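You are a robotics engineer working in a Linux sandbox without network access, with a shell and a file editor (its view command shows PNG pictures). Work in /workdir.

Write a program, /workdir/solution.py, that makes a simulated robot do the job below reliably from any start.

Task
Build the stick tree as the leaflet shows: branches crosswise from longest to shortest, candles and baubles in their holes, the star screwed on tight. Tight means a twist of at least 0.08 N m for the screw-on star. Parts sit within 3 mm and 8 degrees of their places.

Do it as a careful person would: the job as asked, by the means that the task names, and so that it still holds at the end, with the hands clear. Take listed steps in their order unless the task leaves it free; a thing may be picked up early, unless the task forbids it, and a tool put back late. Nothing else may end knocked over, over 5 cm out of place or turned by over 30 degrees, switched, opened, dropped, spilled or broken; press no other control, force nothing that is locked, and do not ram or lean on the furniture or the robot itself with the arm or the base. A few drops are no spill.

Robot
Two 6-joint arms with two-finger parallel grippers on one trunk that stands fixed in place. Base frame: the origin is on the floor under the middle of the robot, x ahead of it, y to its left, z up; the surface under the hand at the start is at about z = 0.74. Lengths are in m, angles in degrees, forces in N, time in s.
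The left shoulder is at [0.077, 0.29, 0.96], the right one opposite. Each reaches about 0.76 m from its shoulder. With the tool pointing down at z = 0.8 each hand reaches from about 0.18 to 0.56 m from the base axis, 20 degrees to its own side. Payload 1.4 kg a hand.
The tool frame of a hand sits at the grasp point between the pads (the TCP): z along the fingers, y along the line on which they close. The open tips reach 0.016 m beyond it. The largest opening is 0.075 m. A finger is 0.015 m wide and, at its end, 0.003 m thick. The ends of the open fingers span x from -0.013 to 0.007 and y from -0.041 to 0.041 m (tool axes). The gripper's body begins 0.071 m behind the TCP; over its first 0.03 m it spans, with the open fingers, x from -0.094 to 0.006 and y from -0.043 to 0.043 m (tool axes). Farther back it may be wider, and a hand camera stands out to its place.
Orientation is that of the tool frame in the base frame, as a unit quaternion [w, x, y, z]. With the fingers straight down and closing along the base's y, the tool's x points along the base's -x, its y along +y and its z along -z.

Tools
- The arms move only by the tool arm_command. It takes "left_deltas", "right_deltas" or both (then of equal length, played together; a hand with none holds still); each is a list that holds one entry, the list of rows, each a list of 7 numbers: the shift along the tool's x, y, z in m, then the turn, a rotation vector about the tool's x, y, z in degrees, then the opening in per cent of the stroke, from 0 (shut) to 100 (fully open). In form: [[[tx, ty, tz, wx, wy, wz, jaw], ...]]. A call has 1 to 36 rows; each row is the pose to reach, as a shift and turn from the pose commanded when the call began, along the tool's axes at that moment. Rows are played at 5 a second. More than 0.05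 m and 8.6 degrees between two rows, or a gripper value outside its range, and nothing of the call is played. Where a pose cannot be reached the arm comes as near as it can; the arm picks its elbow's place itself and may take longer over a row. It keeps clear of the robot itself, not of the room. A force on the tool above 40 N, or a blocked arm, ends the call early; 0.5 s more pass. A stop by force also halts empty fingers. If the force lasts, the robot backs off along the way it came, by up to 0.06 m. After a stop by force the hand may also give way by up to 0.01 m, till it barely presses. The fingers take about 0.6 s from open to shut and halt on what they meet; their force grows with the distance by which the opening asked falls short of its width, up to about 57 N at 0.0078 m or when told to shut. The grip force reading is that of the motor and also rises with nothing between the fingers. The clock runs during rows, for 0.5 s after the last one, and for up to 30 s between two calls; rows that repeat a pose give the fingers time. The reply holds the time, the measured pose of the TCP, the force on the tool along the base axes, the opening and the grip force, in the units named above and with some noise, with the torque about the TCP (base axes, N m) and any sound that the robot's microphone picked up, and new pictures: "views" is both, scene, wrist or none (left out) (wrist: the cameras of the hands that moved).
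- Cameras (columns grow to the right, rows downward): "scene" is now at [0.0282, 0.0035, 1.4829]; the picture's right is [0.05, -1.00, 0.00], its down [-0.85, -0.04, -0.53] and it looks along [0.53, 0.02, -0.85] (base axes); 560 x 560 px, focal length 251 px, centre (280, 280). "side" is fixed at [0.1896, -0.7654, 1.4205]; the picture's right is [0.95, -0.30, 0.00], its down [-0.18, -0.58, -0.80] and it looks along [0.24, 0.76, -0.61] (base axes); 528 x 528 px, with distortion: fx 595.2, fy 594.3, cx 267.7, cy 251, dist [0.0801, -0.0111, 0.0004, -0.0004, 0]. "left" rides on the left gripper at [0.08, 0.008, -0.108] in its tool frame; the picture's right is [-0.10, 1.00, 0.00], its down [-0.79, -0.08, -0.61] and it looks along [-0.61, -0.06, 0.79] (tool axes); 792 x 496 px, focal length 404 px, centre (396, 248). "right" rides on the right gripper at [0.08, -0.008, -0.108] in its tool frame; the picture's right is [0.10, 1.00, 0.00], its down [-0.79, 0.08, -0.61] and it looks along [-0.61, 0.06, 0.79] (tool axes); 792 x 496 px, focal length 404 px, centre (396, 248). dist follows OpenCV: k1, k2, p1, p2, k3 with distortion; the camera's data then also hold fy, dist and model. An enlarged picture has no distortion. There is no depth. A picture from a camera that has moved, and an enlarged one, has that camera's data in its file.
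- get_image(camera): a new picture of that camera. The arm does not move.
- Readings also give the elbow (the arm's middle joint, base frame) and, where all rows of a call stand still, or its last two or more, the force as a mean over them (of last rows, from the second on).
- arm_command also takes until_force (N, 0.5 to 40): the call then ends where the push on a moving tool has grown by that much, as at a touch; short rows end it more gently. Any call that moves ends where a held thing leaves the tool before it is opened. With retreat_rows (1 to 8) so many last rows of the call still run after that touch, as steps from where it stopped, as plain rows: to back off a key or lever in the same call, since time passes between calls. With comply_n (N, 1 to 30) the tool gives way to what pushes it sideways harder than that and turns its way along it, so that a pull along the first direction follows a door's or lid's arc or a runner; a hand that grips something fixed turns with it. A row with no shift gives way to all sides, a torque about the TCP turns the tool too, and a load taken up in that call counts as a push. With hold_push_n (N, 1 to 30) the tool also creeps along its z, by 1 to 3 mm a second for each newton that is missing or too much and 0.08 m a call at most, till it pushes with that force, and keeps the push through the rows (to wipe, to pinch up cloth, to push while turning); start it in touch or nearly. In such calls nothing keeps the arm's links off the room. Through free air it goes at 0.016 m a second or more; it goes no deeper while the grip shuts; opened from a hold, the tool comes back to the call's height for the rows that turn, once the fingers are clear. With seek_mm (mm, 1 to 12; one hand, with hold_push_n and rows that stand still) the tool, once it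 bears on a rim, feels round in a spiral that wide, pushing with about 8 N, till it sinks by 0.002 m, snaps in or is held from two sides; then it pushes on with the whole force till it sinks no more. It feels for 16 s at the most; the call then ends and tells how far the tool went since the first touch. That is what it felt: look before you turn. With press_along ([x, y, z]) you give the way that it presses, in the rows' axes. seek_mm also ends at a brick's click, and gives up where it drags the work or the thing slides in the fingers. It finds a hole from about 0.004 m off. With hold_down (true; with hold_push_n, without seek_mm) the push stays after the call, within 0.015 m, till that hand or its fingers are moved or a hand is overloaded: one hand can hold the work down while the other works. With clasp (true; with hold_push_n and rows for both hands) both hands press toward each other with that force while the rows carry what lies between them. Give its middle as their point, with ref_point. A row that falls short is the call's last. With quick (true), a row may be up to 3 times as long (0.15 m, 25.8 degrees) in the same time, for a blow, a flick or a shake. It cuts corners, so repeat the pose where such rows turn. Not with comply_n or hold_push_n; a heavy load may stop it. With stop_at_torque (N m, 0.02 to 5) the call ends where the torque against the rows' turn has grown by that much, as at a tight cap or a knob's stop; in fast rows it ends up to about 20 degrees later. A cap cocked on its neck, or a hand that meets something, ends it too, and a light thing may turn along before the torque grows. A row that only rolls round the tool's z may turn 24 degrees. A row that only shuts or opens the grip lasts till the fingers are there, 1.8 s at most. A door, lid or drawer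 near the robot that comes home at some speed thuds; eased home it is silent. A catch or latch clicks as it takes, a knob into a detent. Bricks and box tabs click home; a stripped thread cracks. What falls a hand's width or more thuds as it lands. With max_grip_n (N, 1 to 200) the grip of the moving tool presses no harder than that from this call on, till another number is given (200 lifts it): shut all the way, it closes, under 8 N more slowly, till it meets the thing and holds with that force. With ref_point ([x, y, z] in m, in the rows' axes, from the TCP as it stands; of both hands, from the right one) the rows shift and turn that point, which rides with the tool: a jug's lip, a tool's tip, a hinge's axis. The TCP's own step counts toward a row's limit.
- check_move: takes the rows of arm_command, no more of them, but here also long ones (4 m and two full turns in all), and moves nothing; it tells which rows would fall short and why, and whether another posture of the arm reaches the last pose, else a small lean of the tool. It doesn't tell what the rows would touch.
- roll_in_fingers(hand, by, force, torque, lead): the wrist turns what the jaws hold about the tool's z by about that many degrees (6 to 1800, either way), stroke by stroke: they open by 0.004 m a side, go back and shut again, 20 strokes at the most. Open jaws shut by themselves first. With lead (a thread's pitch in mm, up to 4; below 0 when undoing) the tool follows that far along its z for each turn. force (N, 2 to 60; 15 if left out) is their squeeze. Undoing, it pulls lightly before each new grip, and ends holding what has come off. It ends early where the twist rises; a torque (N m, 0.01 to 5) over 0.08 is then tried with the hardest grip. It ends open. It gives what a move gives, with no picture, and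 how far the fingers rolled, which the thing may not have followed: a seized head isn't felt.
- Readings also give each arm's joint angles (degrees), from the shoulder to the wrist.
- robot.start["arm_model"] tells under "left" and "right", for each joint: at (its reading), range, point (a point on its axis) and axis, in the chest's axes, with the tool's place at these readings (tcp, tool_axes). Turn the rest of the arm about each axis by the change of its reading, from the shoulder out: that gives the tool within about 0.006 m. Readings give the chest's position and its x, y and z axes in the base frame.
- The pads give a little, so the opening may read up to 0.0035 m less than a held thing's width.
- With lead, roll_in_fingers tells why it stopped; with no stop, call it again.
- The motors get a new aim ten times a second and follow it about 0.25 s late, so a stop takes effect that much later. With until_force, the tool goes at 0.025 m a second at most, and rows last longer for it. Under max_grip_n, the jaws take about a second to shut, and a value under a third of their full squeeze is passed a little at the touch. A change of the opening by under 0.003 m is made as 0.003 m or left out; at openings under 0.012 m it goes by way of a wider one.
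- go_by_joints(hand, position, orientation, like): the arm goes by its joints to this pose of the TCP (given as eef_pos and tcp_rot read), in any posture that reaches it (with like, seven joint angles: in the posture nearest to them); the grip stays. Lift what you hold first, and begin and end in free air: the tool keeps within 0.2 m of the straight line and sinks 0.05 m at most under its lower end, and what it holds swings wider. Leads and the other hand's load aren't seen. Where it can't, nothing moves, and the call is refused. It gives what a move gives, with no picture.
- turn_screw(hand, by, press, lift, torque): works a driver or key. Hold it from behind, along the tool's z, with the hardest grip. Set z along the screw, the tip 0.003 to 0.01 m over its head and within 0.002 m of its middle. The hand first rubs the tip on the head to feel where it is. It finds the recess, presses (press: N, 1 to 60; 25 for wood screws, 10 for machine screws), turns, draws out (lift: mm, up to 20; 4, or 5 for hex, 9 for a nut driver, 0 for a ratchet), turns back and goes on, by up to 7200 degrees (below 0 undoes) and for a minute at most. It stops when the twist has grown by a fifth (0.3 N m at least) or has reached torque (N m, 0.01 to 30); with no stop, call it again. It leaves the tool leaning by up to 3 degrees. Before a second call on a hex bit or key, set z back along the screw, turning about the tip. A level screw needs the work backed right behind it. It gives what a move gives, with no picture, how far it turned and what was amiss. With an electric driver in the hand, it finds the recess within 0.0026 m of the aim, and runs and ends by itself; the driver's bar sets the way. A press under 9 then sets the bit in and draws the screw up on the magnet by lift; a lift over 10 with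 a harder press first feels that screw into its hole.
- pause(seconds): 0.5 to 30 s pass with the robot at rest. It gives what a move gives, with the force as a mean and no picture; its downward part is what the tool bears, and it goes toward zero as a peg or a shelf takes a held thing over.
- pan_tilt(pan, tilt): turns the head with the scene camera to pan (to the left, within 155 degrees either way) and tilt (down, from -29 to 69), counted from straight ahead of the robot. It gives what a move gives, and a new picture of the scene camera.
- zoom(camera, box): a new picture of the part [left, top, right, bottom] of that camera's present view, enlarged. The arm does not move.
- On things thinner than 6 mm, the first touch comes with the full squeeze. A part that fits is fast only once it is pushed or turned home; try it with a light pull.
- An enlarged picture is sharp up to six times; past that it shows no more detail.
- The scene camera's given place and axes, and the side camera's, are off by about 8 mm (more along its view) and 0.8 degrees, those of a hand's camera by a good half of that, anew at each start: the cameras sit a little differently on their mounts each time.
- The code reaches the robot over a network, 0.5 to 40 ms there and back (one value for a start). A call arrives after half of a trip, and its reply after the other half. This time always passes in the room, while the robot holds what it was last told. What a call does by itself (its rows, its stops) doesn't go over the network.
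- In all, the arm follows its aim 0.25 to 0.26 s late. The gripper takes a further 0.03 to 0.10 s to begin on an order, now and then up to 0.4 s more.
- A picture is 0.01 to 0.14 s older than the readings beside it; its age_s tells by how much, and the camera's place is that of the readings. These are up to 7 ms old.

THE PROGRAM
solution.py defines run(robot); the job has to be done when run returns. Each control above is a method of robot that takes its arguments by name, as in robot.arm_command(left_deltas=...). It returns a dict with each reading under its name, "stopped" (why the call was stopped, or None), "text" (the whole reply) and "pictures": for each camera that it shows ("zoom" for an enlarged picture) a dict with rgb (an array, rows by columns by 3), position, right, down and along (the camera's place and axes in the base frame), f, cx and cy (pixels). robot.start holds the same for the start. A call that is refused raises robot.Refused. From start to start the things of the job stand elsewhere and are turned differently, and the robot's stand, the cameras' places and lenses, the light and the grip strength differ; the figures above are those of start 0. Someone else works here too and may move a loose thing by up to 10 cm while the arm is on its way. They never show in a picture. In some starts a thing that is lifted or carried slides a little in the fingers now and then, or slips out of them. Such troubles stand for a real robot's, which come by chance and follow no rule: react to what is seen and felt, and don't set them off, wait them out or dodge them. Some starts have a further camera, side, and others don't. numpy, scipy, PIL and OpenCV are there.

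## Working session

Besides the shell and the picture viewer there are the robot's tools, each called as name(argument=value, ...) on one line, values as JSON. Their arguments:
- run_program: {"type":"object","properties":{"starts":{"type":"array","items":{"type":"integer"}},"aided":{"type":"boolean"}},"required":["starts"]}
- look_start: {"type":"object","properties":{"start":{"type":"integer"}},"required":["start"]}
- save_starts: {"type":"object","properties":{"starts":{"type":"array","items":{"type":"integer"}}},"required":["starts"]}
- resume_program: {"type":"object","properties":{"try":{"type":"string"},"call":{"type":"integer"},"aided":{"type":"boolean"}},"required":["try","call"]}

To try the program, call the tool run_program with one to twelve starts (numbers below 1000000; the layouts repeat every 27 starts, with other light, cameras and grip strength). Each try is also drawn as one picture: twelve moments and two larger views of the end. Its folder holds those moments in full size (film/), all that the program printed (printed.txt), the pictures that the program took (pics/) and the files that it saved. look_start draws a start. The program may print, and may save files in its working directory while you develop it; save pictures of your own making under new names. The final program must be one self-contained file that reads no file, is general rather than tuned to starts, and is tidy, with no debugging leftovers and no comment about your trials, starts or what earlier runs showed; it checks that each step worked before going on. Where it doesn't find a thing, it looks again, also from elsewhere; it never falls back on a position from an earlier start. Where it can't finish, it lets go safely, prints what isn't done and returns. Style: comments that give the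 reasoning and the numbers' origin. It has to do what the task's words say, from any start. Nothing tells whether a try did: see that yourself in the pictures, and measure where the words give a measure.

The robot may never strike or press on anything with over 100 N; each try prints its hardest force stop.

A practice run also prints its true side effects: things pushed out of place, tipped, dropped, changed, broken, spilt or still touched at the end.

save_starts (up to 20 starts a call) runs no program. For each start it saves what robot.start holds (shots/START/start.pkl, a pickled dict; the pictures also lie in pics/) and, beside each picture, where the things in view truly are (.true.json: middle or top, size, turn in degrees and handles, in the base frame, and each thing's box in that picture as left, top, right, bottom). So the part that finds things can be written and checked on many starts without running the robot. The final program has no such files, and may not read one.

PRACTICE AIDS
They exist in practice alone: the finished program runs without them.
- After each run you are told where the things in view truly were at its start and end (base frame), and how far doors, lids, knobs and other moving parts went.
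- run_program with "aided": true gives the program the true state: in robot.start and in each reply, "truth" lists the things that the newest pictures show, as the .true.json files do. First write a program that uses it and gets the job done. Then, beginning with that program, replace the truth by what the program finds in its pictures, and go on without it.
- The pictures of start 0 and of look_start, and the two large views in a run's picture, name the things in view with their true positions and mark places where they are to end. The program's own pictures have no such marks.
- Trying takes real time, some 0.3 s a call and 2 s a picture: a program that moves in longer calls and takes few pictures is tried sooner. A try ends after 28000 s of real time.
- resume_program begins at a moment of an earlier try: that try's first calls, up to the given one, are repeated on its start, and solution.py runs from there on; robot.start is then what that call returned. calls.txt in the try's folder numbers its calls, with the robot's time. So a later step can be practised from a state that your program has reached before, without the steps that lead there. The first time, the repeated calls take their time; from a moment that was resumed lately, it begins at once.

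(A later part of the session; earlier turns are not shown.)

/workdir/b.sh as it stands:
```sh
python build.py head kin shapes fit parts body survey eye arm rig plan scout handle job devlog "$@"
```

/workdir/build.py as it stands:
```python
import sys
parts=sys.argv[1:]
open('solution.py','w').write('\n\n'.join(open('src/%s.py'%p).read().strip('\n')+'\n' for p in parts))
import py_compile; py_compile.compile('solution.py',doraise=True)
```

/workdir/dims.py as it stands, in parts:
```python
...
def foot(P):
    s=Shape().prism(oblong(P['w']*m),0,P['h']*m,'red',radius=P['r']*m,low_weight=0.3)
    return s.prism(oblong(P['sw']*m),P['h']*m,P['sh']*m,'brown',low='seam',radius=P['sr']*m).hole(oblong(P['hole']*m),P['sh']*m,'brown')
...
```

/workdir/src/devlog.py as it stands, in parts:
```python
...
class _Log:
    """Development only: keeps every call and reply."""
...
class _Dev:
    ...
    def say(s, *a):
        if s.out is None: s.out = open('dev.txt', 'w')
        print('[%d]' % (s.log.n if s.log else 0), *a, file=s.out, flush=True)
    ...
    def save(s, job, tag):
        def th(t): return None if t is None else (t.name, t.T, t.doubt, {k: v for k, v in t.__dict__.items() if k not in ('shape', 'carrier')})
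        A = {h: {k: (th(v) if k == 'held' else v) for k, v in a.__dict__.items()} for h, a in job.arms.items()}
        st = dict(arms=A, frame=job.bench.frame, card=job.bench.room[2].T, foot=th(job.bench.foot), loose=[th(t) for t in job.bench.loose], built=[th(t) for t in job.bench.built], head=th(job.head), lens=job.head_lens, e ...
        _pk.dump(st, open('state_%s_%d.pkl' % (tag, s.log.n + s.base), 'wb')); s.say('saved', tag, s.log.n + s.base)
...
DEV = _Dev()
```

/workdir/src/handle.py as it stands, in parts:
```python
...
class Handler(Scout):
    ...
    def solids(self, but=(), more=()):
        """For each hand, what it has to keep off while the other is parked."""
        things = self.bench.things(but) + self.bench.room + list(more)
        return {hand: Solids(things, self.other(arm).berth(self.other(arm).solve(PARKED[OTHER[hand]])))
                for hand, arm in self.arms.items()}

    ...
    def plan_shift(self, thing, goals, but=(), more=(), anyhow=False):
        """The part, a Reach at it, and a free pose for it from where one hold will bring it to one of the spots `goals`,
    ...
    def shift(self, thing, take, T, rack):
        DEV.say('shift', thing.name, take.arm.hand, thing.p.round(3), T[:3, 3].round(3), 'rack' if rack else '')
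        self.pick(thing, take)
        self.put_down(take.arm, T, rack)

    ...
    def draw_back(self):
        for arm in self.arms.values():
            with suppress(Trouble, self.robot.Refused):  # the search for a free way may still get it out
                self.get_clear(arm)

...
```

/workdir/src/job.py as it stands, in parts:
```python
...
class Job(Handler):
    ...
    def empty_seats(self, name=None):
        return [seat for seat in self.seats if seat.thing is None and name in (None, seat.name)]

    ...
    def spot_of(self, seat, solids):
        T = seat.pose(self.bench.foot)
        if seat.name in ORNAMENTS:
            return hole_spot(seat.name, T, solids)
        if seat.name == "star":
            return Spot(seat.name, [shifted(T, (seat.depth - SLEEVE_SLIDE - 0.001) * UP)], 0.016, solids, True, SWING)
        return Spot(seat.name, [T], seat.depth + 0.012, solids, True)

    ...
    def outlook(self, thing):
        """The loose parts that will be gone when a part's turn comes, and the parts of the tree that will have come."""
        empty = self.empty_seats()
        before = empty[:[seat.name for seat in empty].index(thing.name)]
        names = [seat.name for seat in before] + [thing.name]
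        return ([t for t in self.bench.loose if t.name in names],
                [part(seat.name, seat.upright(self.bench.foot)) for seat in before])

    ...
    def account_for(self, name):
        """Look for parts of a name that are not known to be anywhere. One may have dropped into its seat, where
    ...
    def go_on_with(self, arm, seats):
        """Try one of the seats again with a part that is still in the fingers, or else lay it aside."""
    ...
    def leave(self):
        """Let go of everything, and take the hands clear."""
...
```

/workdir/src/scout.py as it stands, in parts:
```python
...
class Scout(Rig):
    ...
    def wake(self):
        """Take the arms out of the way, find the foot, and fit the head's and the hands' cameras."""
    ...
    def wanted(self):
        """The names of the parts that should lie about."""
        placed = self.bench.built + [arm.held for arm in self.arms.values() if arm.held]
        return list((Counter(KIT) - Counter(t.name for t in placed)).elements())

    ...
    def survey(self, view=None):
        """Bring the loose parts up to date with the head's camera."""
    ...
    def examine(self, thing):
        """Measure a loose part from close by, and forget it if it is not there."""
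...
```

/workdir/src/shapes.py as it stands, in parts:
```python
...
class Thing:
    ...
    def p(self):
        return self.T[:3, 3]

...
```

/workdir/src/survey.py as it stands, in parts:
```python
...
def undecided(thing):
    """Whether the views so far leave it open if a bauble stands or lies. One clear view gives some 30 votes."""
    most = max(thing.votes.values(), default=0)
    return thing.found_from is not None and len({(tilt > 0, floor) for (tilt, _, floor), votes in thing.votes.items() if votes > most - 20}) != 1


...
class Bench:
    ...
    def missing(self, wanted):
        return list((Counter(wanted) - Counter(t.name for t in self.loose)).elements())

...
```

```bash
cd /workdir && cat src/job.py
```

```text
# ---------------------------------------------------------------- the job

SWING = 90  # the hand turns the star this far at a time; its tips and its faces take turns between the pads


class Seat:
    """A part's place in the tree: `local` in the frame of the part that carries it, reached from `depth` above."""

    def __init__(self, name, local, depth, on=None):
        self.name, self.local, self.depth, self.on, self.thing = name, local, depth, on, None

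    def upright(self, foot):
        """Its pose in a tree with no play in its holes."""
        return (self.on.upright(foot) if self.on else foot.T) @ self.local

    def pose(self, foot):
        """Its pose on the part that carries it. Pictures hardly tell how the rod leans once the branches hide it."""
        return self.on.thing.T @ self.local if self.on and self.on.on and self.on.thing else self.upright(foot)


def leaflet():
    """The seats in the leaflet's order. Of the ornaments those at the back come first, while there is most room."""
    rod = Seat("rod", pose(None, (0, 0, SOCKET_TOP - SOCKET_DEPTH)), SOCKET_DEPTH)
    branches = []
    for level in range(len(BRANCH_LENGTHS)):
        under = SOCKET_DEPTH + level * BRANCH_HEIGHT
        branches.append(Seat(f"branch {level + 1}", pose(rot_z(0 if level % 2 else 90), (0, 0, under + BRANCH_HEIGHT / 2)),
                             ROD_LENGTH - under, rod))
    ornaments = [Seat(ORNAMENT_ON[level], pose(None, (end * (BRANCH_LENGTHS[level] / 2 - HOLE_FROM_END), 0,
                                                      BRANCH_HEIGHT / 2 - STEM_LENGTH)), STEM_LENGTH, branches[level])
                 for level in (1, 0, 5, 4) for end in (1, -1)]
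    # The star's thread has six whole turns, so it ends facing as it is put on: in line with the longest branch.
    star = Seat("star", pose(rot_z(90), (0, 0, BRANCH_HEIGHT / 2 + STAR_SEAT)), branches[-1].depth - BRANCH_HEIGHT - STAR_SEAT, branches[-1])
    return [rod, *branches, *ornaments, star]


def facing(T, like):
    """The turn of T by a multiple of 90 degrees about its z that comes nearest to the pose `like`."""
    return pose(rot_z(90 * round(heading(T[:3, :3].T @ like[:3, 0]) / 90)))


def eased(start, end):
    """Angles from start to end, 6 degrees apart on the average, that set off and stop gently."""
    n = 1 + int(abs(end - start) / 6) + 2 * (abs(end - start) > 15)
    return start + (end - start) * (1 - np.cos(np.linspace(0, np.pi, n + 1)[1:])) / 2


class Job(Handler):

    def __init__(self, robot):
        super().__init__(robot)
        self.seats, self.tight = leaflet(), False
        self.safe = {}  # the poses at which parts were found to stay within reach

    def empty_seats(self, name=None):
        return [seat for seat in self.seats if seat.thing is None and name in (None, seat.name)]

    def touched(self):
        """What pictures tell of the half hidden parts is kept within the play of their holes. The socket keeps
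        the rod square, and ornaments go with their branches."""
        super().touched()
        for seat in self.seats[:-1]:
            if seat.thing and seat.name in ORNAMENTS:
                seat.thing.T = seat.pose(self.bench.foot)
            elif seat.thing:
                T = seat.upright(self.bench.foot)
                aside = 0.001 + 0.02 * max(0, T[2, 3] - BOARD_TOP - SOCKET_TOP)
                most = np.array([aside, aside, 0.0005, *np.radians((1.5, 1.5, 10 if seat.on else 0))])
                seat.thing.T = displaced(T, np.clip(difference(seat.thing.T, T), -most, most))

    def spot_of(self, seat, solids):
        T = seat.pose(self.bench.foot)
        if seat.name in ORNAMENTS:
            return hole_spot(seat.name, T, solids)
        if seat.name == "star":
            return Spot(seat.name, [shifted(T, (seat.depth - SLEEVE_SLIDE - 0.001) * UP)], 0.016, solids, True, SWING)
        return Spot(seat.name, [T], seat.depth + 0.012, solids, True)

    # ---- getting hold of the next part

    def outlook(self, thing):
        """The loose parts that will be gone when a part's turn comes, and the parts of the tree that will have come."""
        empty = self.empty_seats()
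        before = empty[:[seat.name for seat in empty].index(thing.name)]
        names = [seat.name for seat in before] + [thing.name]
        return ([t for t in self.bench.loose if t.name in names],
                [part(seat.name, seat.upright(self.bench.foot)) for seat in before])

    def make_room(self):
        """Move the parts away that the growing tree would put out of reach, while they can still be taken,
        and branches that it would roof over."""
        arms = self.arms.values()
        for thing in list(self.bench.loose):
            if thing in self.safe and gap(thing.T, self.safe[thing])[0] < 0.006 or thing not in self.bench.loose:
                continue
            gone, come = self.outlook(thing)
            later = best_move(arms, self.where_it_lies(thing, gone, come))
            roofed = thing.name.startswith("branch") and Solids([self.bench.crown()]).gap(moved_beads(thing.T, thing.shape.beads)) < 0.005
            if come and (roofed or later is None or later[0] > 4.5 and best_move(arms, self.where_it_lies(thing), limit=later[0] - 2)):
                goals = [self.spot_of(seat, self.solids(gone, come)) for seat in self.empty_seats(thing.name)[-2:]]
                plan = self.plan_shift(thing, goals, gone, come)
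                DEV.say('endangered', thing.name, thing.p.round(3), bool(plan))
                if plan:
                    self.shift(*plan)
                elif len(self.bench.built) < 5:  # the parts that leave the table first may open a way
                    continue
            self.safe[thing] = thing.T

    def plan_move(self, things, seats):
        """The thing that is easiest to bring to the first seat that any of them can be brought to: that thing,
        a Reach at it and the seat; or None."""
        spots = [self.where_it_lies(thing) for thing in things]
        for seat in seats if things else ():
            goal = self.spot_of(seat, self.solids([t for t in things if t in self.bench.loose]))
            moves = [(move, t) for t, spot in zip(things, spots) if (move := best_move(self.arms.values(), goal, spot))]
            if moves:
                (_, _, take), thing = min(moves, key=lambda m: m[0][0])
                DEV.say('fetch', seat.name, self.seats.index(seat), take.arm.hand, 'cost %.1f' % min(m[0][0] for m in moves), 'play', take.play, 'hold', (take.hold.T[:3, 3] * 1000).round(), take.hold.T[:3, 2].round(2))
                return thing, take, seat

    def fetch(self, seats):
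        """Pick up a part in a hold that serves at one of the seats, and return the arm and that seat.

        Ornaments that lie go first, as few seats suit them. The hole at the back may call for a level hand,
        which can take an ornament only out of another hole of the tree. Else the part is laid down afresh."""
        name = seats[0].name
        for _ in range(6):
            loose = [t for t in self.bench.loose if t.name == name]
            lying = [t for t in loose if lies(t)]
            lenders = {seat.thing: seat for seat in self.seats[self.seats.index(seats[0]):] if seat.name == name and seat.thing}
            goals = [self.spot_of(seat, self.solids(loose)) for seat in seats]
            move = self.plan_move(lying, seats)
            shift = None if move else first(self.plan_shift(t, goals) for t in lying)
            if not shift:
                move = move or self.plan_move(loose, seats[:1]) or self.plan_move(list(lenders), seats[:1]) or self.plan_move(loose, seats[1:])
            if move:
                thing, take, seat = move
                if thing in lenders:
                    self.vacate(lenders[thing])
                    self.bench.loose.append(thing)
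                self.pick(thing, take)
                return take.arm, seat
            racks = [hole_spot(name, T, self.solids(lying)) for _, T in self.bench.rack_holes() if lying]
            self.shift(*(shift or first(self.plan_shift(t, goals) for t in loose if t not in lying)
                         or first(self.plan_shift(t, racks, anyhow=True) for t in loose) or self.plan_clearing(loose)))
        raise Trouble(f"the {name} stays out of reach")

    def plan_clearing(self, things):
        """A part that is in the way of taking one of the things, and how to shift it."""
        for thing, other in itertools.product(things, self.bench.loose):
            near = other is not thing and Solids([other]).gap(moved_beads(thing.T, thing.shape.beads)) < 0.1
            if near and best_move(self.arms.values(), self.where_it_lies(thing, [other])):
                if shift := self.plan_shift(other, [], anyhow=True):
                    return shift
        raise Trouble(f"there is no way to take the {things[0].name}")

    # ---- setting it into the tree

    def thread_on(self, arm, seat):
        """Lower the rod into its socket, or a branch over the rod. Returns the Reach and the eyes."""
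        foot, rod = self.bench.foot, self.seats[0]
        mouth = seat.upright(foot)[:3, 3] + (seat.depth - (BRANCH_HEIGHT / 2 if seat.on else 0)) * UP
        reach, eyes = self.carry(arm, self.spot_of(seat, self.solids()), mouth + np.outer((-0.02 if seat.on else 0.002, 0.01, 0.035), UP))
        turn = facing(seat.upright(foot), reach.T)
        entered = seat.depth - (ROD_LENGTH - ROD_SHAFT)

        def over(height):
            """A branch meets the rod where that leans to, and draws it upright on the way down."""
            lean = apply(rod.thing.T, ROD_NECK * UP) - apply(rod.upright(foot), ROD_NECK * UP) if seat.on else 0
            share = np.clip(1 - (entered - height) / min(entered, 0.036), 0, 1)
            return shifted(seat.upright(foot), share * lean * np.array([1, 1, 0]) + height * UP) @ turn

        steps = [seat.depth - 0.007, seat.depth - 0.019]
        steps += list(np.linspace(steps[-1], -0.002, 2 + int(steps[-1] / 0.045))[1:])
        for _ in range(4):
            self.line_up(reach, lambda: over(seat.depth + 0.006), (0.0012, 0.0012, 0.003, 1.7), eyes, rod.thing or foot)
            for height in steps:
                goal = over(height) @ inv(arm.grip)
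                self.line(arm, goal, 0.005 if height > entered - 0.01 else 0.008, free=False)
                DEV.say('lowered to %.3f' % height, (difference(arm.tool(), goal) * 1000).round(1))
                if arm.tool()[2, 3] - goal[2, 3] > 0.0045 - min(height, 0):
                    break
            else:
                return reach, eyes
            DEV.say('JAM')
            self.line(arm, over(seat.depth + 0.012) @ inv(arm.grip), 0.008, free=False)
            self.touched()
        raise Trouble(f"the {seat.name} jams")

    def fill(self, arm, seat):
        """Bring what a hand holds into a seat, and see that it sits there."""
        thing = arm.held
        if seat.name in ORNAMENTS or seat.name == "star":
            reach, eyes = self.stick_in(arm, self.spot_of(seat, self.solids()), seat.on.thing, seat.local, seat.depth)
        else:
            reach, eyes = self.thread_on(arm, seat)
        T = seat.pose(self.bench.foot)
        if seat.name == "star":  # a quarter turn starts the thread before the fingers leave it
            tool = arm.tool()
            self.glide(arm, [arm.solve(turned(tool, np.radians(a) * UP, T[:3, 3])) for a in eased(0, -SWING)], free=False)
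            T = arm.tool() @ arm.grip
        self.take_in(seat, thing, T)
        self.let_go(reach)
        self.look(*eyes)
        DEV.say('left', seat.name, '%.2f %d' % (thing.score, thing.seen), (difference(thing.T, seat.pose(self.bench.foot)) * 1000).round(1), 'foot', (difference(self.bench.foot.T, self.bench.frame) * 1000).round(1))
        if not (self.sits(seat) or self.confirm(seat)):
            self.vacate(seat)
            raise Trouble(f"the {seat.name} does not sit in its place")

    def take_in(self, seat, thing, T):
        seat.thing, thing.T = thing, T
        self.bench.built.append(thing)
        self.touched()

    def vacate(self, seat):
        self.bench.built.remove(seat.thing)
        seat.thing = None

    def sits(self, seat):
        """Whether the last look showed a seat's part in its place. The star may still be high on its thread."""
        off = inv(seat.pose(self.bench.foot)) @ seat.thing.T
        high = seat.depth - 0.002 if seat.name == "star" and not self.tight else 0.002
        aside = 0.0025 + (0 if seat.name in ORNAMENTS else 0.02 * (seat.thing.p[2] - BOARD_TOP))  # the rod leans in its socket
        return seat.thing.seen >= 12 and seat.thing.score > 0.6 and np.linalg.norm(off[:2, 3]) < aside and off[2, 3] < high and off[2, 2] > 0.99

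    def confirm(self, seat):
        """Whether a seat's part shows in its place from one of three sides."""
        for arm in self.sides_of(seat.thing):
            self.touched()
            self.look([arm])
            DEV.say('confirm', seat.name, '%.2f %d' % (seat.thing.score, seat.thing.seen), (difference(seat.thing.T, seat.pose(self.bench.foot)) * 1000).round(1))
            if self.sits(seat):
                return True
        return False

    def screw_down(self):
        """Turn the star in strokes till it is tight.

        The last turns go in small steps, and end when the torque has grown by 0.18 N m over that of the free
        strokes. That is twice what is asked; much more would twist the branches out of true. The hand bears down
        with 6 N, so that the loose foot holds up to about 0.28 N m. If the foot is seen to turn, that ends them too."""
        seat, foot = self.seats[-1], self.bench.foot
        star = seat.thing

        def tool(azimuth, lower=0.0):
            """The pads lie at the level pair of tips, and go round the foot's axis, so that they don't drag the tree."""
            R = tool_axes(azimuth, 60)
            return pose(R, (*foot.p[:2], star.p[2] + STAR_TIPS - lower) - R @ (-0.004, 0, 0.006))

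        def sweep(arm):
            return [tool(heading(foot.p - arm.shoulder) + a) for a in range(-45, 56, 20)]

        def turn(start, end, push):
            reply = self.glide(arm, [arm.solve(tool(a, 0.001)) for a in eased(start, end)], False, push)
            star.T = pose(rot_z(end - start) @ star.T[:3, :3], star.p)
            torques.append(reply[arm.hand + "_wrist_torque"][2])
            return end

        def foot_heading():
            watcher = self.other(arm)
            view = View(self.hand_picture(watcher), watcher.camera()) if watcher in hands else self.head_view(corners)
            star_pose = star.T
            if self.bench.find_tree(view.fixed(), self.covers(), 0) < 0.5:
                raise Trouble("the foot is not to be seen")
            star.T = star_pose
            return heading(foot.T[:, 0])

        corners = apply(foot.T, [(0.06 * x, 0.06 * y, 0.022) for x in (-1, 1) for y in (-1, 1)])
        arm = max(self.arms.values(), key=lambda arm: min(arm.room(arm.solve(T)) for T in sweep(arm)) + 5 * (gap(arm.tool(), star.T)[0] < 0.12))
        end, now = heading(foot.p - arm.shoulder) - 45, None
        self.park(self.other(arm))
        heights, torques = [], [0.0]
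        while not self.tight:
            start = end + 55 + wrap(heading(star.T[:, 0]) - end - 55, SWING)
            if now is None:
                self.travel(arm, arm.solve(stand_off(tool(start))), FULL_OPENING)
                hands, _ = self.watch(arm, sweep(arm), corners)
                self.line(arm, tool(start), 0.008)
            else:
                self.glide(arm, [arm.solve(tool(a)) for a in eased(now, start)])
            self.touched()
            star.doubt = ((0.002,) * 3, (2, 2, 6))
            self.look(hands, None if len(hands) > 1 else foot.p)
            heights.append((inv(seat.pose(foot)) @ star.T)[2, 3])
            DEV.say('stroke', len(heights), 'height %.2f' % (heights[-1] * 1000), 'score %.2f foot %.2f %d' % (star.score, foot.score, foot.seen), (difference(foot.T, self.bench.frame)[:2] * 1000).round(1), 'yaw %.1f' % heading(foot.T[:, 0]), 'top', ((seat.on.thing.p - foot.p)[:2] * 1000).round(1), 'tq', torques[-1:])
            # With a pitch of 1 mm, eight strokes bring it 2 mm down.
            if min(star.score, foot.score) < 0.5 or len(heights) > 8 and heights[-9] - heights[-1] < 0.0005:
                raise Trouble("the star does not follow its thread")
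            if heights[-1] > 0.0006:  # a stroke is 0.25 mm, a height good to 0.15
                self.set_jaw(arm, 0, 0, 0, max_grip_n=8)
                now = turn(start, end, 0.5)
            else:
                self.set_jaw(arm, 0, 0, 0, max_grip_n=20)
                now, before = start, foot_heading()
                while now > end and not self.tight:
                    now = turn(now, max(end, now - (2 if max(torques[-2:]) > np.median(torques) + 0.06 else 8)), 6)
                    self.tight = wrap(before - foot_heading()) > 1.5 or torques[-1] > np.median(torques) + 0.18
                    DEV.say('   step', '%.0f' % (now - end), 'tq', torques[-1], 'yaw %.1f' % heading(foot.T[:, 0]), 'op', arm.opening)
                self.glide(arm, [arm.q], False)
            self.set_jaw(arm, *3 * [FULL_OPENING], max_grip_n=200)
        self.line(arm, stand_off(arm.tool()), 0.008)

    def twists(self):
        """Measure with the head by how many degrees each branch stands turned on the foot."""
        for arm in self.arms.values():
            self.park(arm)
        foot, seats = self.bench.foot, self.seats[1:1 + len(BRANCH_LENGTHS)]
        view = self.head_view(np.vstack([apply(t.T, t.shape.corners[0]) for t in [foot] + [seat.thing for seat in seats]])).fixed()
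        for seat in 2 * seats[::-1]:  # each hides parts of the others
            if seat is seats[-1]:
                self.bench.find_tree(view, self.covers(), 0)
            doubt = 0.0003 * self.seats.index(seat), (0.5, 0.5, 2.5)  # the rod leans in its socket
            guesses = [part(seat.name, seat.upright(foot) @ pose(rot_z(twist)), doubt) for twist in np.arange(-10.5, 5, 1.5)]
            seat.thing.T = best_fit([view], guesses, self.bench.things([seat.thing]), 0.003, 2)[0].T
            self.touched()
        return {seat: heading((inv(seat.upright(foot)) @ seat.thing.T)[:, 0]) for seat in seats}

    def plan_push(self, seat, twist, aim):
        """Two Reaches with the shut fingers at the side of a branch's end: 6 mm short of it at its present twist,
        and touching it at the twist `aim`; or None."""
        foot, ornaments = self.bench.foot, [s for s in self.seats if s.on is seat]
        way, lever = np.sign(aim - twist), seat.thing.shape.length / 2 - HOLE_FROM_END
        start, end = (seat.upright(foot) @ pose(rot_z(a)) for a in (twist - way * np.degrees(0.006 / lever), aim))
        spots = (Spot(seat.name, [start], 0, self.solids()),
                 Spot(seat.name, [end], 0, self.solids([s.thing for s in [seat] + ornaments], [part(s.name, end @ s.local) for s in ornaments])))
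        found = []
        for arm, pitch, aside in itertools.product(self.arms.values(), (55, 70), range(-90, 91, 30)):
            corner = -0.008, -0.003 * np.sign(aside), 0.016  # that of the fingertips which leads
            hold = Hold(tool_axes(90 * way + aside, pitch), (lever, -way * BRANCH_WIDTH / 2, 0), corner, 0, 0)
            before, after = (spot.cheapest(arm, hold) for spot in spots)
            if before and after and gap(before.T, after.T)[1] < 90:
                found.append((before.cost + after.cost + abs(aside) / 60, (before, after)))
        return min(found, key=lambda f: f[0])[1] if found else None

    def push(self, before, after):
        """Push a part of the tree from one Reach to the other."""
        arm, foot = before.arm, self.bench.foot
        start, end = (inv(foot.T) @ reach.T @ reach.hold.T for reach in (before, after))
        DEV.say('push', arm.hand, before.cost, after.cost, (foot.T @ end)[:3, 2:].T.round(3).tolist())
        self.travel(arm, arm.solve(stand_off(foot.T @ start)), 0)
        self.look([arm])
        self.line(arm, foot.T @ start, 0.007)
        miss = self.settle(arm, foot.T @ start, PADS, (0.002,) * 3, 4, way_out(foot.T @ start))
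        if np.linalg.norm(miss) < 0.005:
            self.line(arm, foot.T @ end, 0.002, free=False)
            DEV.say('pushed', (miss * 1000).round(1), (difference(arm.tool(), foot.T @ end) * 1000).round(1))
            self.line(arm, foot.T @ start, 0.004, free=False)
        self.line(arm, stand_off(arm.tool()), 0.008)

    def straighten(self, tries):
        """Tightening drags the branches round by the play of the square holes, some 6 degrees. Where ornaments are
        over 1.7 mm out of line, their branch is pushed back, the lowest first, as it takes the upper ones part way along."""
        twists = self.twists()
        DEV.say('twists', np.round(list(twists.values()), 1))
        for seat in (self.seats[1 + level] for level in ORNAMENT_ON):
            beyond = 0.0
            for _ in range(tries):
                way, stray = -np.sign(twists[seat]), abs(np.radians(twists[seat])) * (seat.thing.shape.length / 2 - HOLE_FROM_END)
                reaches = stray > 0.0017 and self.plan_push(seat, twists[seat], way * beyond)
                if not reaches:
                    break
                self.push(*reaches)
                twists = self.twists()
                beyond = np.clip(beyond - 0.7 * way * twists[seat], -0.7, 2)  # the hand gives way a little
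                DEV.say('twists', np.round(list(twists.values()), 1), 'foot %.1f' % heading(self.bench.foot.T[:, 0]), seat.name)

    # ---- the whole

    def account_for(self, name):
        """Look for parts of a name that are not known to be anywhere. One may have dropped into its seat, where
        from afar it seems to lie loose."""
        for seat, thing in itertools.product(self.empty_seats(name), list(self.bench.loose)):
            if thing.name == name and not seat.thing and gap(thing.T, seat.pose(self.bench.foot))[0] < 0.04:
                self.bench.loose.remove(thing)
                self.try_seat(seat)
        for look_further in (self.survey, *[partial(self.try_seat, seat) for seat in self.empty_seats(name)], partial(self.search, name)):
            if name in self.bench.missing(self.wanted()):
                look_further()

    def try_seat(self, seat):
        DEV.say('try seat', self.seats.index(seat))
        T = self.spot_of(seat, self.solids()).poses[0][0] if seat.name == "star" else seat.pose(self.bench.foot)
        self.take_in(seat, part(seat.name, T), T)
        if not self.confirm(seat):
            self.vacate(seat)

    def inspect(self):
        """See that every part of the finished tree shows in its place. The rod is hidden by then."""
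        unseen = self.seats[:0:-1]
        while unseen:
            seat = unseen[0]
            if not self.confirm(seat):
                if seat.name in ORNAMENTS:
                    self.vacate(seat)
                raise Trouble(f"the {seat.name} does not show in its place")
            unseen = [seat for seat in unseen if not self.sits(seat)]

    def go_on_with(self, arm, seats):
        """Try one of the seats again with a part that is still in the fingers, or else lay it aside."""
        with suppress(Trouble):
            self.measure_held(arm)
        if arm.held:
            seat = first(seat for seat in seats if seat.name == arm.held.name and
                         self.spot_of(seat, self.solids()).cheapest(arm, self.present_hold(arm), MEASURED))
            self.fill(arm, seat) if seat else self.lay_aside(arm)

    def next_step(self, troubles):
        """Do what is due, the more thoroughly the more `troubles` it has had. Returns whether the tree is finished."""
        empty, holder = self.empty_seats(), first(arm for arm in self.arms.values() if arm.held)
        if holder:
            self.go_on_with(holder, self.empty_seats(empty[0].name) if troubles % 3 else [])
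        elif empty:
            name = empty[0].name
            self.account_for(name)
            for thing in list(self.bench.loose):
                if undecided(thing) and thing not in self.safe or thing.name == name and troubles > 2:
                    self.examine(thing)
            if not any(t.name == name for t in self.bench.loose) and self.empty_seats(name):
                raise Trouble(f"the {name} is not to be seen")
            self.make_room()
            if self.empty_seats(name):
                self.fill(*self.fetch(self.empty_seats(name)))
        elif not self.tight:
            self.screw_down()
        else:
            self.straighten(5 if troubles < 2 else 0)
            self.inspect()
            return True
        return False

    def build(self):
        """Go through the steps. After a trouble the hands draw back and the table is looked over again."""
        troubles, upset = Counter(), False
        for _ in range(3 * len(self.seats)):
            stage = len(self.bench.built)
            try:
                if upset:
                    self.draw_back()
                    self.survey()
                if self.next_step(troubles[stage]):
                    return
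                DEV.save(self, 'n%d' % len(self.bench.built))
                upset = False
            except (Trouble, self.robot.Refused) as trouble:
                DEV.say('TROUBLE', trouble)
                print(f"Trouble: {trouble}.")
                troubles[stage], upset = troubles[stage] + 1, True
                if troubles[stage] == 9:
                    raise
        raise Trouble("too much went wrong")

    def leave(self):
        """Let go of everything, and take the hands clear."""
        self.draw_back()
        for _, arm in itertools.product(range(3), self.arms.values()):
            with suppress(Trouble, self.robot.Refused):
                if arm.held:
                    self.lay_aside(arm)
                self.park(arm)
```

```bash
cd /workdir && cat src/handle.py
```

```text
# ---------------------------------------------------------------- taking parts up and setting them down

LIFT = 0.033  # clears all that lies on the table, and keeps a branch below the tree's lowest
JUST_OVER = 0.024  # this far back from a hold the fingertips are clear of the part


def hole_spot(name, T, solids):
    """A hole in which an ornament ends at pose T. It is let go a little higher, and slides down the rest."""
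    return Spot(name, [T @ pose(None, h * UP) for h in (0.003, 0.007)], 0.018, solids, True)


def first(results):
    return next(filter(None, results), None)


def lies(thing):
    return thing.name in ORNAMENTS and thing.T[2, 2] < 0.8


class Handler(Scout):
    """Moves single parts."""

    def solids(self, but=(), more=()):
        """For each hand, what it has to keep off while the other is parked."""
        things = self.bench.things(but) + self.bench.room + list(more)
        return {hand: Solids(things, self.other(arm).berth(self.other(arm).solve(PARKED[OTHER[hand]])))
                for hand, arm in self.arms.items()}

    def touched(self):
        """The tree may have shifted."""
        self.bench.foot.doubt = SLID
        for thing in self.bench.built:
            thing.doubt = TOUCHED

    def where_it_lies(self, thing, but=(), more=()):
        return Spot(thing.name, [thing.T], LIFT + (0.012 if thing.name == "rod" else 0), self.solids([thing, *but], more))

    def see_close(self, arm, thing):
        """Measure a part that a hand is about to take, unless the tree hides it; someone may have moved it."""
        before = thing.T
        self.look([arm])
        DEV.say('pick', thing.name, 'score %.2f seen %d' % (thing.score, thing.seen), 'moved %.4f %.1f' % gap(thing.T, before), 'up %.2f' % thing.T[2, 2])
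        if thing.seen > 9 and not showed(thing):
            self.bench.loose.remove(thing)
            raise Trouble(f"the {thing.name} is not where it was")
        return abs(apply(thing.T, thing.shape.beads[:, :3]) - apply(before, thing.shape.beads[:, :3])).max()

    def pick(self, thing, reach):
        arm, hold = reach.arm, reach.hold
        self.park(self.other(arm))
        for _ in range(3):
            thing.T = min((thing.T @ turn for turn in twins(thing.name)), key=lambda T: gap(T, reach.T)[1])
            thing.doubt = afresh(thing)
            self.travel(arm, arm.solve(stand_off(thing.T @ hold.T)), reach.opening)
            if self.see_close(arm, thing) < 0.004:
                break
            reach = self.where_it_lies(thing).cheapest(arm, hold, MEASURED)
            if reach is None:
                raise Trouble(f"the {thing.name} lies otherwise than it seemed")
        else:
            raise Trouble(f"the {thing.name} does not keep still")
        aside = max(0.0015, reach.play / 2)
        for attempt in range(3):
            self.line(arm, stand_off(thing.T @ hold.T, JUST_OVER), 0.008, free=not attempt)
            self.see_close(arm, thing)
            tool = thing.T @ hold.T
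            far, turn = gap(stand_off(tool, JUST_OVER), arm.tool())
            if far > 0.012 or turn > 12:
                raise Trouble(f"the {thing.name} lies otherwise than it seemed")
            self.settle(arm, stand_off(tool, JUST_OVER), PADS, (aside, aside, 0.003), 3, way_out(tool))
            self.line(arm, stand_off(tool, 0.005), 0.007)
            miss = self.settle(arm, tool, PADS, (0.0015,) * 3, 6, way_out(tool))
            DEV.say('at grip', (miss * 1000).round(1), 'opening', arm.opening, 'asked', arm.jaw)
            thing.doubt = afresh(thing)
            if np.linalg.norm(miss) < 0.005:
                break
        else:
            raise Trouble(f"the fingers do not get round the {thing.name}")
        self.bench.loose.remove(thing)
        thing.found_from, thing.votes = None, {}
        squirts = thing.name == "bauble" and not hold.steady  # from between the fingertips' ends, under a hard grip
        self.set_jaw(arm, hold.width + 0.002, hold.width - 0.002, 0, 0, max_grip_n=8 if squirts else 200)
        DEV.say('gripped', arm.opening, hold.width)
        if not 0.8 < (arm.opening + 0.001) / hold.width < 1.25:
            self.set_jaw(arm, reach.opening, reach.opening)
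            raise Trouble(f"the fingers missed the {thing.name}")
        # The pads draw the part to the middle between them. A branch that was taken by its edges may fall square.
        arm.held, arm.grip = thing, shifted(inv(hold.T), (inv(arm.tool()) @ thing.T @ hold.T)[:3, 3] * (1, 0, 1))
        if not hold.steady and arm.opening < BRANCH_WIDTH:
            arm.grip = arm.grip @ pose(rot([math.atan(hold.T[2, 1] / hold.T[1, 1]), 0, 0]))
        self.line(arm, shifted(arm.tool(), reach.lift * UP), 0.007)
        if thing.name not in ORNAMENTS:  # one camera would only mislead about so small a thing
            self.look([arm])
        DEV.say('lifted %.2f' % thing.score, thing.seen, 'grip off', (difference(arm.grip, inv(hold.T)) * 1000).round(1))

    def present_hold(self, arm):
        back = inv(arm.grip)
        return Hold(back[:3, :3], back[:3, 3], np.zeros(3), arm.opening + 0.001, 0)  # the pads give a millimetre

    def carry(self, arm, spot, points):
        """Bring what a hand holds over a spot, and have the points there watched. The part may slide on the way, so
        it arrives well above the spot if there is room, and is measured again. Returns the Reach and the eyes."""
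        for _ in range(3):
            reach = spot.cheapest(arm, self.present_hold(arm), MEASURED)
            if reach is None:
                break
            above = [arm.solve(shifted(reach.T, (reach.lift + h) * UP) @ reach.hold.T) for h in (0.023, 0.013, 0.006, 0)]
            self.park(self.other(arm))
            self.travel(arm, next((q for q in above if arm.room(q) > 2 and self.obstacles(arm).gap(arm.beads(q)) > 0.006), above[-1]))
            eyes = self.watch(arm, reach.tools(), points)
            self.look(*eyes)
            far, turn = gap(reach.hold.T, inv(arm.grip))
            DEV.say('carried', arm.held.name, 'score %.2f' % arm.held.score, 'slid %.4f %.1f' % (far, turn), 'cost %.1f' % reach.cost, 'play', reach.play, 'hands', len(eyes[0]))
            if far < 0.004 and turn < 4 and arm.held.score > (0.6 if arm.held.name in ORNAMENTS and spot.seated else 0):
                return reach, eyes
        raise Trouble(f"the {arm.held.name} sits badly in the fingers")

    def let_go(self, reach):
        arm = reach.arm
        thing, arm.held = arm.held, None
        self.set_jaw(arm, reach.hold.width - 0.002, reach.opening, reach.opening)
        self.line(arm, stand_off(arm.tool()), 0.008)
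        return thing

    def watch(self, arm, tools, points):
        """Bring the other hand's camera to where it sees the points from another side, clear of an arm that is
        to pass through the poses `tools`. Returns the eyes: the hands that see, and where the head is to look."""
        watcher, way = self.other(arm), [arm.solve(T) for T in tools] + [arm.q]
        carried = arm.carried(min(FULL_OPENING, arm.opening + 0.016))
        swept = np.vstack([arm.berth(q, carried) for q in way if q is not None])
        across, middle = tools[0][:3, 1], np.mean(points, axis=0)
        q = self.viewpoint(watcher, points, lambda sight: 0.2 * (0.3 + abs(unit(sight) @ across)) / np.linalg.norm(sight),
                           swept, distances=(0.18, 0.22, 0.28, 0.38))
        if q is None:
            return [arm], middle
        self.travel(watcher, q, FULL_OPENING)
        return [arm, watcher], None if arm.held is None or arm.held.name in ORNAMENTS else middle

    def line_up(self, reach, want, within, eyes, carrier):
        """Bring what a hand holds to the pose that the function `want` gives, which goes by the part `carrier`.
        `within` holds the metres along each axis, and the degrees, that it may miss."""
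        arm = reach.arm
        for attempt in range(6):
            goal = want() @ inv(arm.grip)
            far, turn = gap(goal, arm.tool())
            if far > 0.005 or turn > 2:
                self.line(arm, goal, 0.006)
            self.settle(arm, goal, arm.grip[:3, 3], np.multiply(within[:3], 0.8), 8 if attempt else 1)
            if not any(self.look(*eyes) and carrier.score > 0.5 and arm.held.score > 0.4 for _ in range(3)):
                raise Trouble(f"the {arm.held.name} or the {carrier.name} is not where it should be")
            far, turn = gap(reach.hold.T, inv(arm.grip))
            if far > 0.007 or turn > 10:
                raise Trouble(f"the {arm.held.name} has slid in the fingers")
            miss = difference(want(), arm.held.T)
            DEV.say('line up', arm.held.name, 'score %.2f %d on %.2f %d' % (arm.held.score, arm.held.seen, carrier.score, carrier.seen), (miss[:3] * 1000).round(1), np.degrees(miss[3:]).round(1), 'model', ((arm.held.p - (arm.tool() @ arm.grip)[:3, 3]) * 1000).round(1))
            if (np.append(abs(miss[:3]), gap(want(), arm.held.T)[1]) < np.multiply(within, 1 + 0.1 * attempt)).all():
                return

    def stick_in(self, arm, spot, carrier, local, depth=STEM_LENGTH):
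        """Set a stem into a hole, or the star's sleeve over its stud, and keep hold of it. `local` is the part's
        pose there in the frame of the part `carrier`. Returns the Reach and the eyes."""
        thing, seat = arm.held, carrier.T @ local
        reach, eyes = self.carry(arm, spot, apply(seat, np.outer((0.014, 0.02, 0.033), UP)))
        turn, release = pose(rot_z(heading((inv(seat) @ reach.T)[:3, 0]))), (inv(seat) @ reach.T)[2, 3]

        def over(height):
            return shifted(carrier.T @ local @ pose(None, height * UP) @ turn, sight @ (0.0015 * along, 0.0015 * across, 0))

        # After two misses it feels round, first along the watching camera's line of sight, where the pictures tell least.
        sight = rot_z(heading(seat[:3, 3] - eyes[0][-1].camera().p))
        for along, across in (0, 0), (0, 0), (1, 0), (-1, 0), (0, 0.7), (0, -0.7), (2, 0), (-2, 0):
            # The chamfer finds the hole from 1.3 mm off. In one short step from there it has no time to stray.
            self.line_up(reach, lambda: over(depth + 0.0035), (0.0007, 0.0007, 0.0015, 3 if thing.name in ORNAMENTS else 1.8), eyes, carrier)
            for height in (depth - 0.0045, depth - 0.007):
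                self.line(arm, over(height) @ inv(arm.grip), free=False)
                self.touched()
                seen = self.look(*eyes) and carrier.score > 0.5
                tip = (inv(over(0)) @ arm.tool() @ arm.grip)[:3, 3]
                DEV.say('tip', (tip * 1000).round(1), 'scores %.2f %.2f' % (thing.score, carrier.score), 'carrier', (carrier.T[2, :2] * 1000).round(), '%.1f' % heading(carrier.T[:, 0]))
                if seen and tip[2] < depth - 0.0025 and np.linalg.norm(tip[:2]) < 0.0023:
                    self.line(arm, over(release) @ inv(arm.grip), 0.004, free=False)
                    self.touched()
                    return reach, eyes
                if not seen or np.linalg.norm(tip[:2]) > 0.0013:
                    break
            self.line(arm, shifted(arm.tool(), (depth + 0.005 - tip[2]) * UP), 0.006, free=False)
            self.touched()
        raise Trouble(f"the {thing.name} does not find its hole")

    def free_poses(self, thing):
        """Poses in which a part could rest clear of the others, each with the rack in whose hole it would stand,
        or None on the board or the table."""
        bench = self.bench
        near = Solids(bench.loose + bench.room[1:])
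        for rack, T in bench.rack_holes() if thing.name in ORNAMENTS else ():
            if near.gap(moved_beads(T, thing.shape.beads)) > 0.012:
                yield T, rack
        near = Solids([t for t in bench.things([thing]) if t.name != "board"] + [bench.crown()])
        for attempt in range(6000):
            R, height = (np.eye(3), 0.0) if thing.name == "bauble" and attempt % 2 else resting(thing.name)
            p = np.array([self.rng.uniform(0.22, 0.58), self.rng.uniform(-0.38, 0.38), 0])
            T = pose(rot_z(self.rng.uniform(0, 360)) @ R)
            T[:3, 3] = p + (bench.floor(p) + height) * UP - T[:3, :3] @ thing.shape.bounds[0] * (1, 1, 0)
            beads = moved_beads(T, thing.shape.beads)
            x, y, _ = apply(inv(bench.frame), beads[:, :3]).T
            if -0.15 < x.min() and x.max() < 0.13 and abs(y).max() < 0.4 and near.gap(beads) > (0.025 if attempt < 1500 else 0.012):
                yield T, None

    def resting_spot(self, thing, T, rack, heights=None):
        solids, heights = self.solids([thing]), heights or (0, 0.003, 0.007)[:2 + (thing.name != "bauble")]
        if rack:
            return hole_spot(thing.name, T, solids)
        return Spot(thing.name, [shifted(T, h * UP) for h in heights], LIFT, solids)

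    def put_down(self, arm, T, rack, spot=None):
        """Leave what a hand holds at one of its free poses."""
        thing, spot = arm.held, spot or self.resting_spot(arm.held, T, rack)
        if rack:
            reach, _ = self.stick_in(arm, spot, rack, inv(rack.T) @ T)
        else:
            reach, _ = self.carry(arm, spot, T[:3, 3] + np.outer((0.03, 0.05, 0.07), UP))
            self.line(arm, shifted(reach.T, 0.006 * UP) @ inv(arm.grip), 0.008)
            self.line(arm, shifted(reach.T, -0.002 * UP) @ inv(arm.grip), 0.003, free=False)
        self.let_go(reach)
        thing.T = pose(reach.T[:3, :3], T[:3, 3])
        thing.doubt = SEATED if rack else afresh(thing)
        thing.found_from = arm.camera().p if thing.name == "bauble" and not rack else None
        self.bench.loose.append(thing)
        self.look([arm])
        DEV.say('put down', thing.name, 'score %.2f' % thing.score, 'off %.4f %.1f' % gap(thing.T, reach.T), 'rack' if rack else '')

    def plan_shift(self, thing, goals, but=(), more=(), anyhow=False):
        """The part, a Reach at it, and a free pose for it from where one hold will bring it to one of the spots `goals`,
        once the things `but` are gone and `more` have come. With `anyhow` the pose need not be such a one."""
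        arms, here, found = self.arms.values(), self.where_it_lies(thing), []
        if best_move(arms, here) is None:
            return None
        goals = [(goal, best[0] + (11 if lies(thing) and thing.name == "candle" else 5)) for goal in goals if (best := best_move(arms, goal))]
        for T, rack in itertools.islice(self.free_poses(thing), 150):
            now = best_move(arms, here, self.resting_spot(thing, T, rack))
            there = now and self.where_it_lies(part(thing.name, T), [thing, *but], more)
            later = now and first(best_move(arms, goal, there, limit=limit) for goal, limit in goals)
            if later or now and anyhow:
                # An ornament is safest in a hole, and much easier to set into the tree if it stands than if it lies.
                extra = 10 * (rack is None) + 10 * (T[2, 2] < 0.8)
                found.append((now[0] + (later[0] if later else 100) + extra, now[1], T, rack))
                if sum(cost < 100 for cost, *_ in found) == 4:
                    break
        return (thing, *min(found, key=lambda f: f[0])[1:]) if found else None

    def shift(self, thing, take, T, rack):
        DEV.say('shift', thing.name, take.arm.hand, thing.p.round(3), T[:3, 3].round(3), 'rack' if rack else '')
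        self.pick(thing, take)
        self.put_down(take.arm, T, rack)

    def get_clear(self, arm):
        """Get a hand clear of what it may touch: straight up with a part, and else back along the fingers."""
        solids = self.obstacles(arm)
        if arm.held:
            beads = moved_beads(arm.tool() @ arm.grip, arm.held.shape.beads)
            height = next((h for h in np.arange(0, 0.2, 0.005) if solids.gap(beads + (0, 0, h, 0)) > 0.005), 0)
            if height:
                self.line(arm, shifted(arm.tool(), (height + 0.005) * UP), 0.006, free=False)
        elif gap(arm.tool(), PARKED[arm.hand])[0] > 0.04:
            if arm.jaw < arm.opening - 0.002:
                self.set_jaw(arm, *3 * [arm.opening + 0.008], max_grip_n=200)
            q = arm.solve(stand_off(arm.tool()))
            if arm.room(q) > 0 and solids.gap(arm.beads(q)) > min(0.015, solids.gap(arm.beads())):
                self.line(arm, arm.tool(q), 0.008, free=False)

    def draw_back(self):
        for arm in self.arms.values():
            with suppress(Trouble, self.robot.Refused):  # the search for a free way may still get it out
                self.get_clear(arm)

    def measure_held(self, arm):
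        """A hand's own camera hardly sees how a part has pivoted, so it shows the part to the other hand."""
        self.park(self.other(arm))
        self.travel(arm, arm.solve(pose(tool_axes(0, 40), (0.38, 0.28 * SIDE[arm.hand], 1.02))))
        self.look(*self.watch(arm, [arm.tool()], [apply(arm.tool() @ arm.grip, arm.held.shape.bounds[0])]))

    def lay_aside(self, arm):
        """Put down what a hand holds. If the fingertips stand out under it, it is let go a little higher."""
        for heights in None, (0.006, 0.01, 0.016):
            for T, rack in itertools.islice(self.free_poses(arm.held), 300):
                spot = self.resting_spot(arm.held, T, rack, heights)
                if spot.cheapest(arm, self.present_hold(arm), 0.6 * MEASURED):
                    return self.put_down(arm, T, rack, spot)
        raise Trouble(f"there is no place for the {arm.held.name}")
```

```bash
cd /workdir && cat > src/xe.py <<'E'
def run(robot):
    robot = DEV.log = _Log(robot); job = Job(robot)
    job.wake(); DEV.save(job, 'awake'); job.account_for('bauble')
    for k in range(4):
        try:
            if k: job.draw_back(); job.survey()
            for a in job.arms.values():
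                if a.held: job.go_on_with(a, [])
            t = min((t for t in job.bench.loose if t.name == 'bauble'), key=lambda t: t.p[0])
            if t.p[0] > job.bench.foot.p[0] - 0.16: print('out', t.p.round(3), job.bench.missing(job.wanted())); break
            if undecided(t): job.examine(t)
            gone, come = job.outlook(t)
            goals = [job.spot_of(seat, job.solids(gone, come)) for seat in job.empty_seats(t.name)[-2:]]
            plan = job.plan_shift(t, goals, gone, come)
            if not plan: print('no plan', t.p.round(3)); continue
            job.shift(*plan)
        except (Trouble, robot.Refused) as e: print('T', e); DEV.say('TROUBLE', e)
    job.leave(); DEV.save(job, 'end')
E
sh b.sh xe; sed -n '/\[6[0-9]\]/p' runs/035_start293/dev.txt | cut -c1-200
```

```text
[60] travel right 9 rows, miss [ 0.6 -0.2 -1.3] [-0.05  0.08 -0.06 -0.34 -0.16 -0.11] None
[61] pick bauble score 1.00 seen 17 moved 0.0002 7.3 up 1.00
[63] pick bauble score 1.00 seen 16 moved 0.0008 1.0 up 1.00
[63]    settle [ 1.8 -0.8 -0.4] back [ 1.3 -0.1  4.7]
[64]    settle [-0.   1.1 -4.8] back [-0.7 -0.3  0.7]
[65]    settle [-5.  -3.4  0.1] back 
[66]    settle [ 0.  -0.1 -1.1] back 
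[66] at grip [ 0.  -0.1 -1.1] opening 0.0351 asked 0.035
[67] gripped 0.0179 0.019
[68] lifted 1.00 16 grip off [-0.3  0.   1.2  0.   0.   0. ]
[69] travel right 15 rows, miss [ 1.1  0.2 -0.2] [ 0.02  0.28  0.2  -0.09  0.21  0.09] bauble
```

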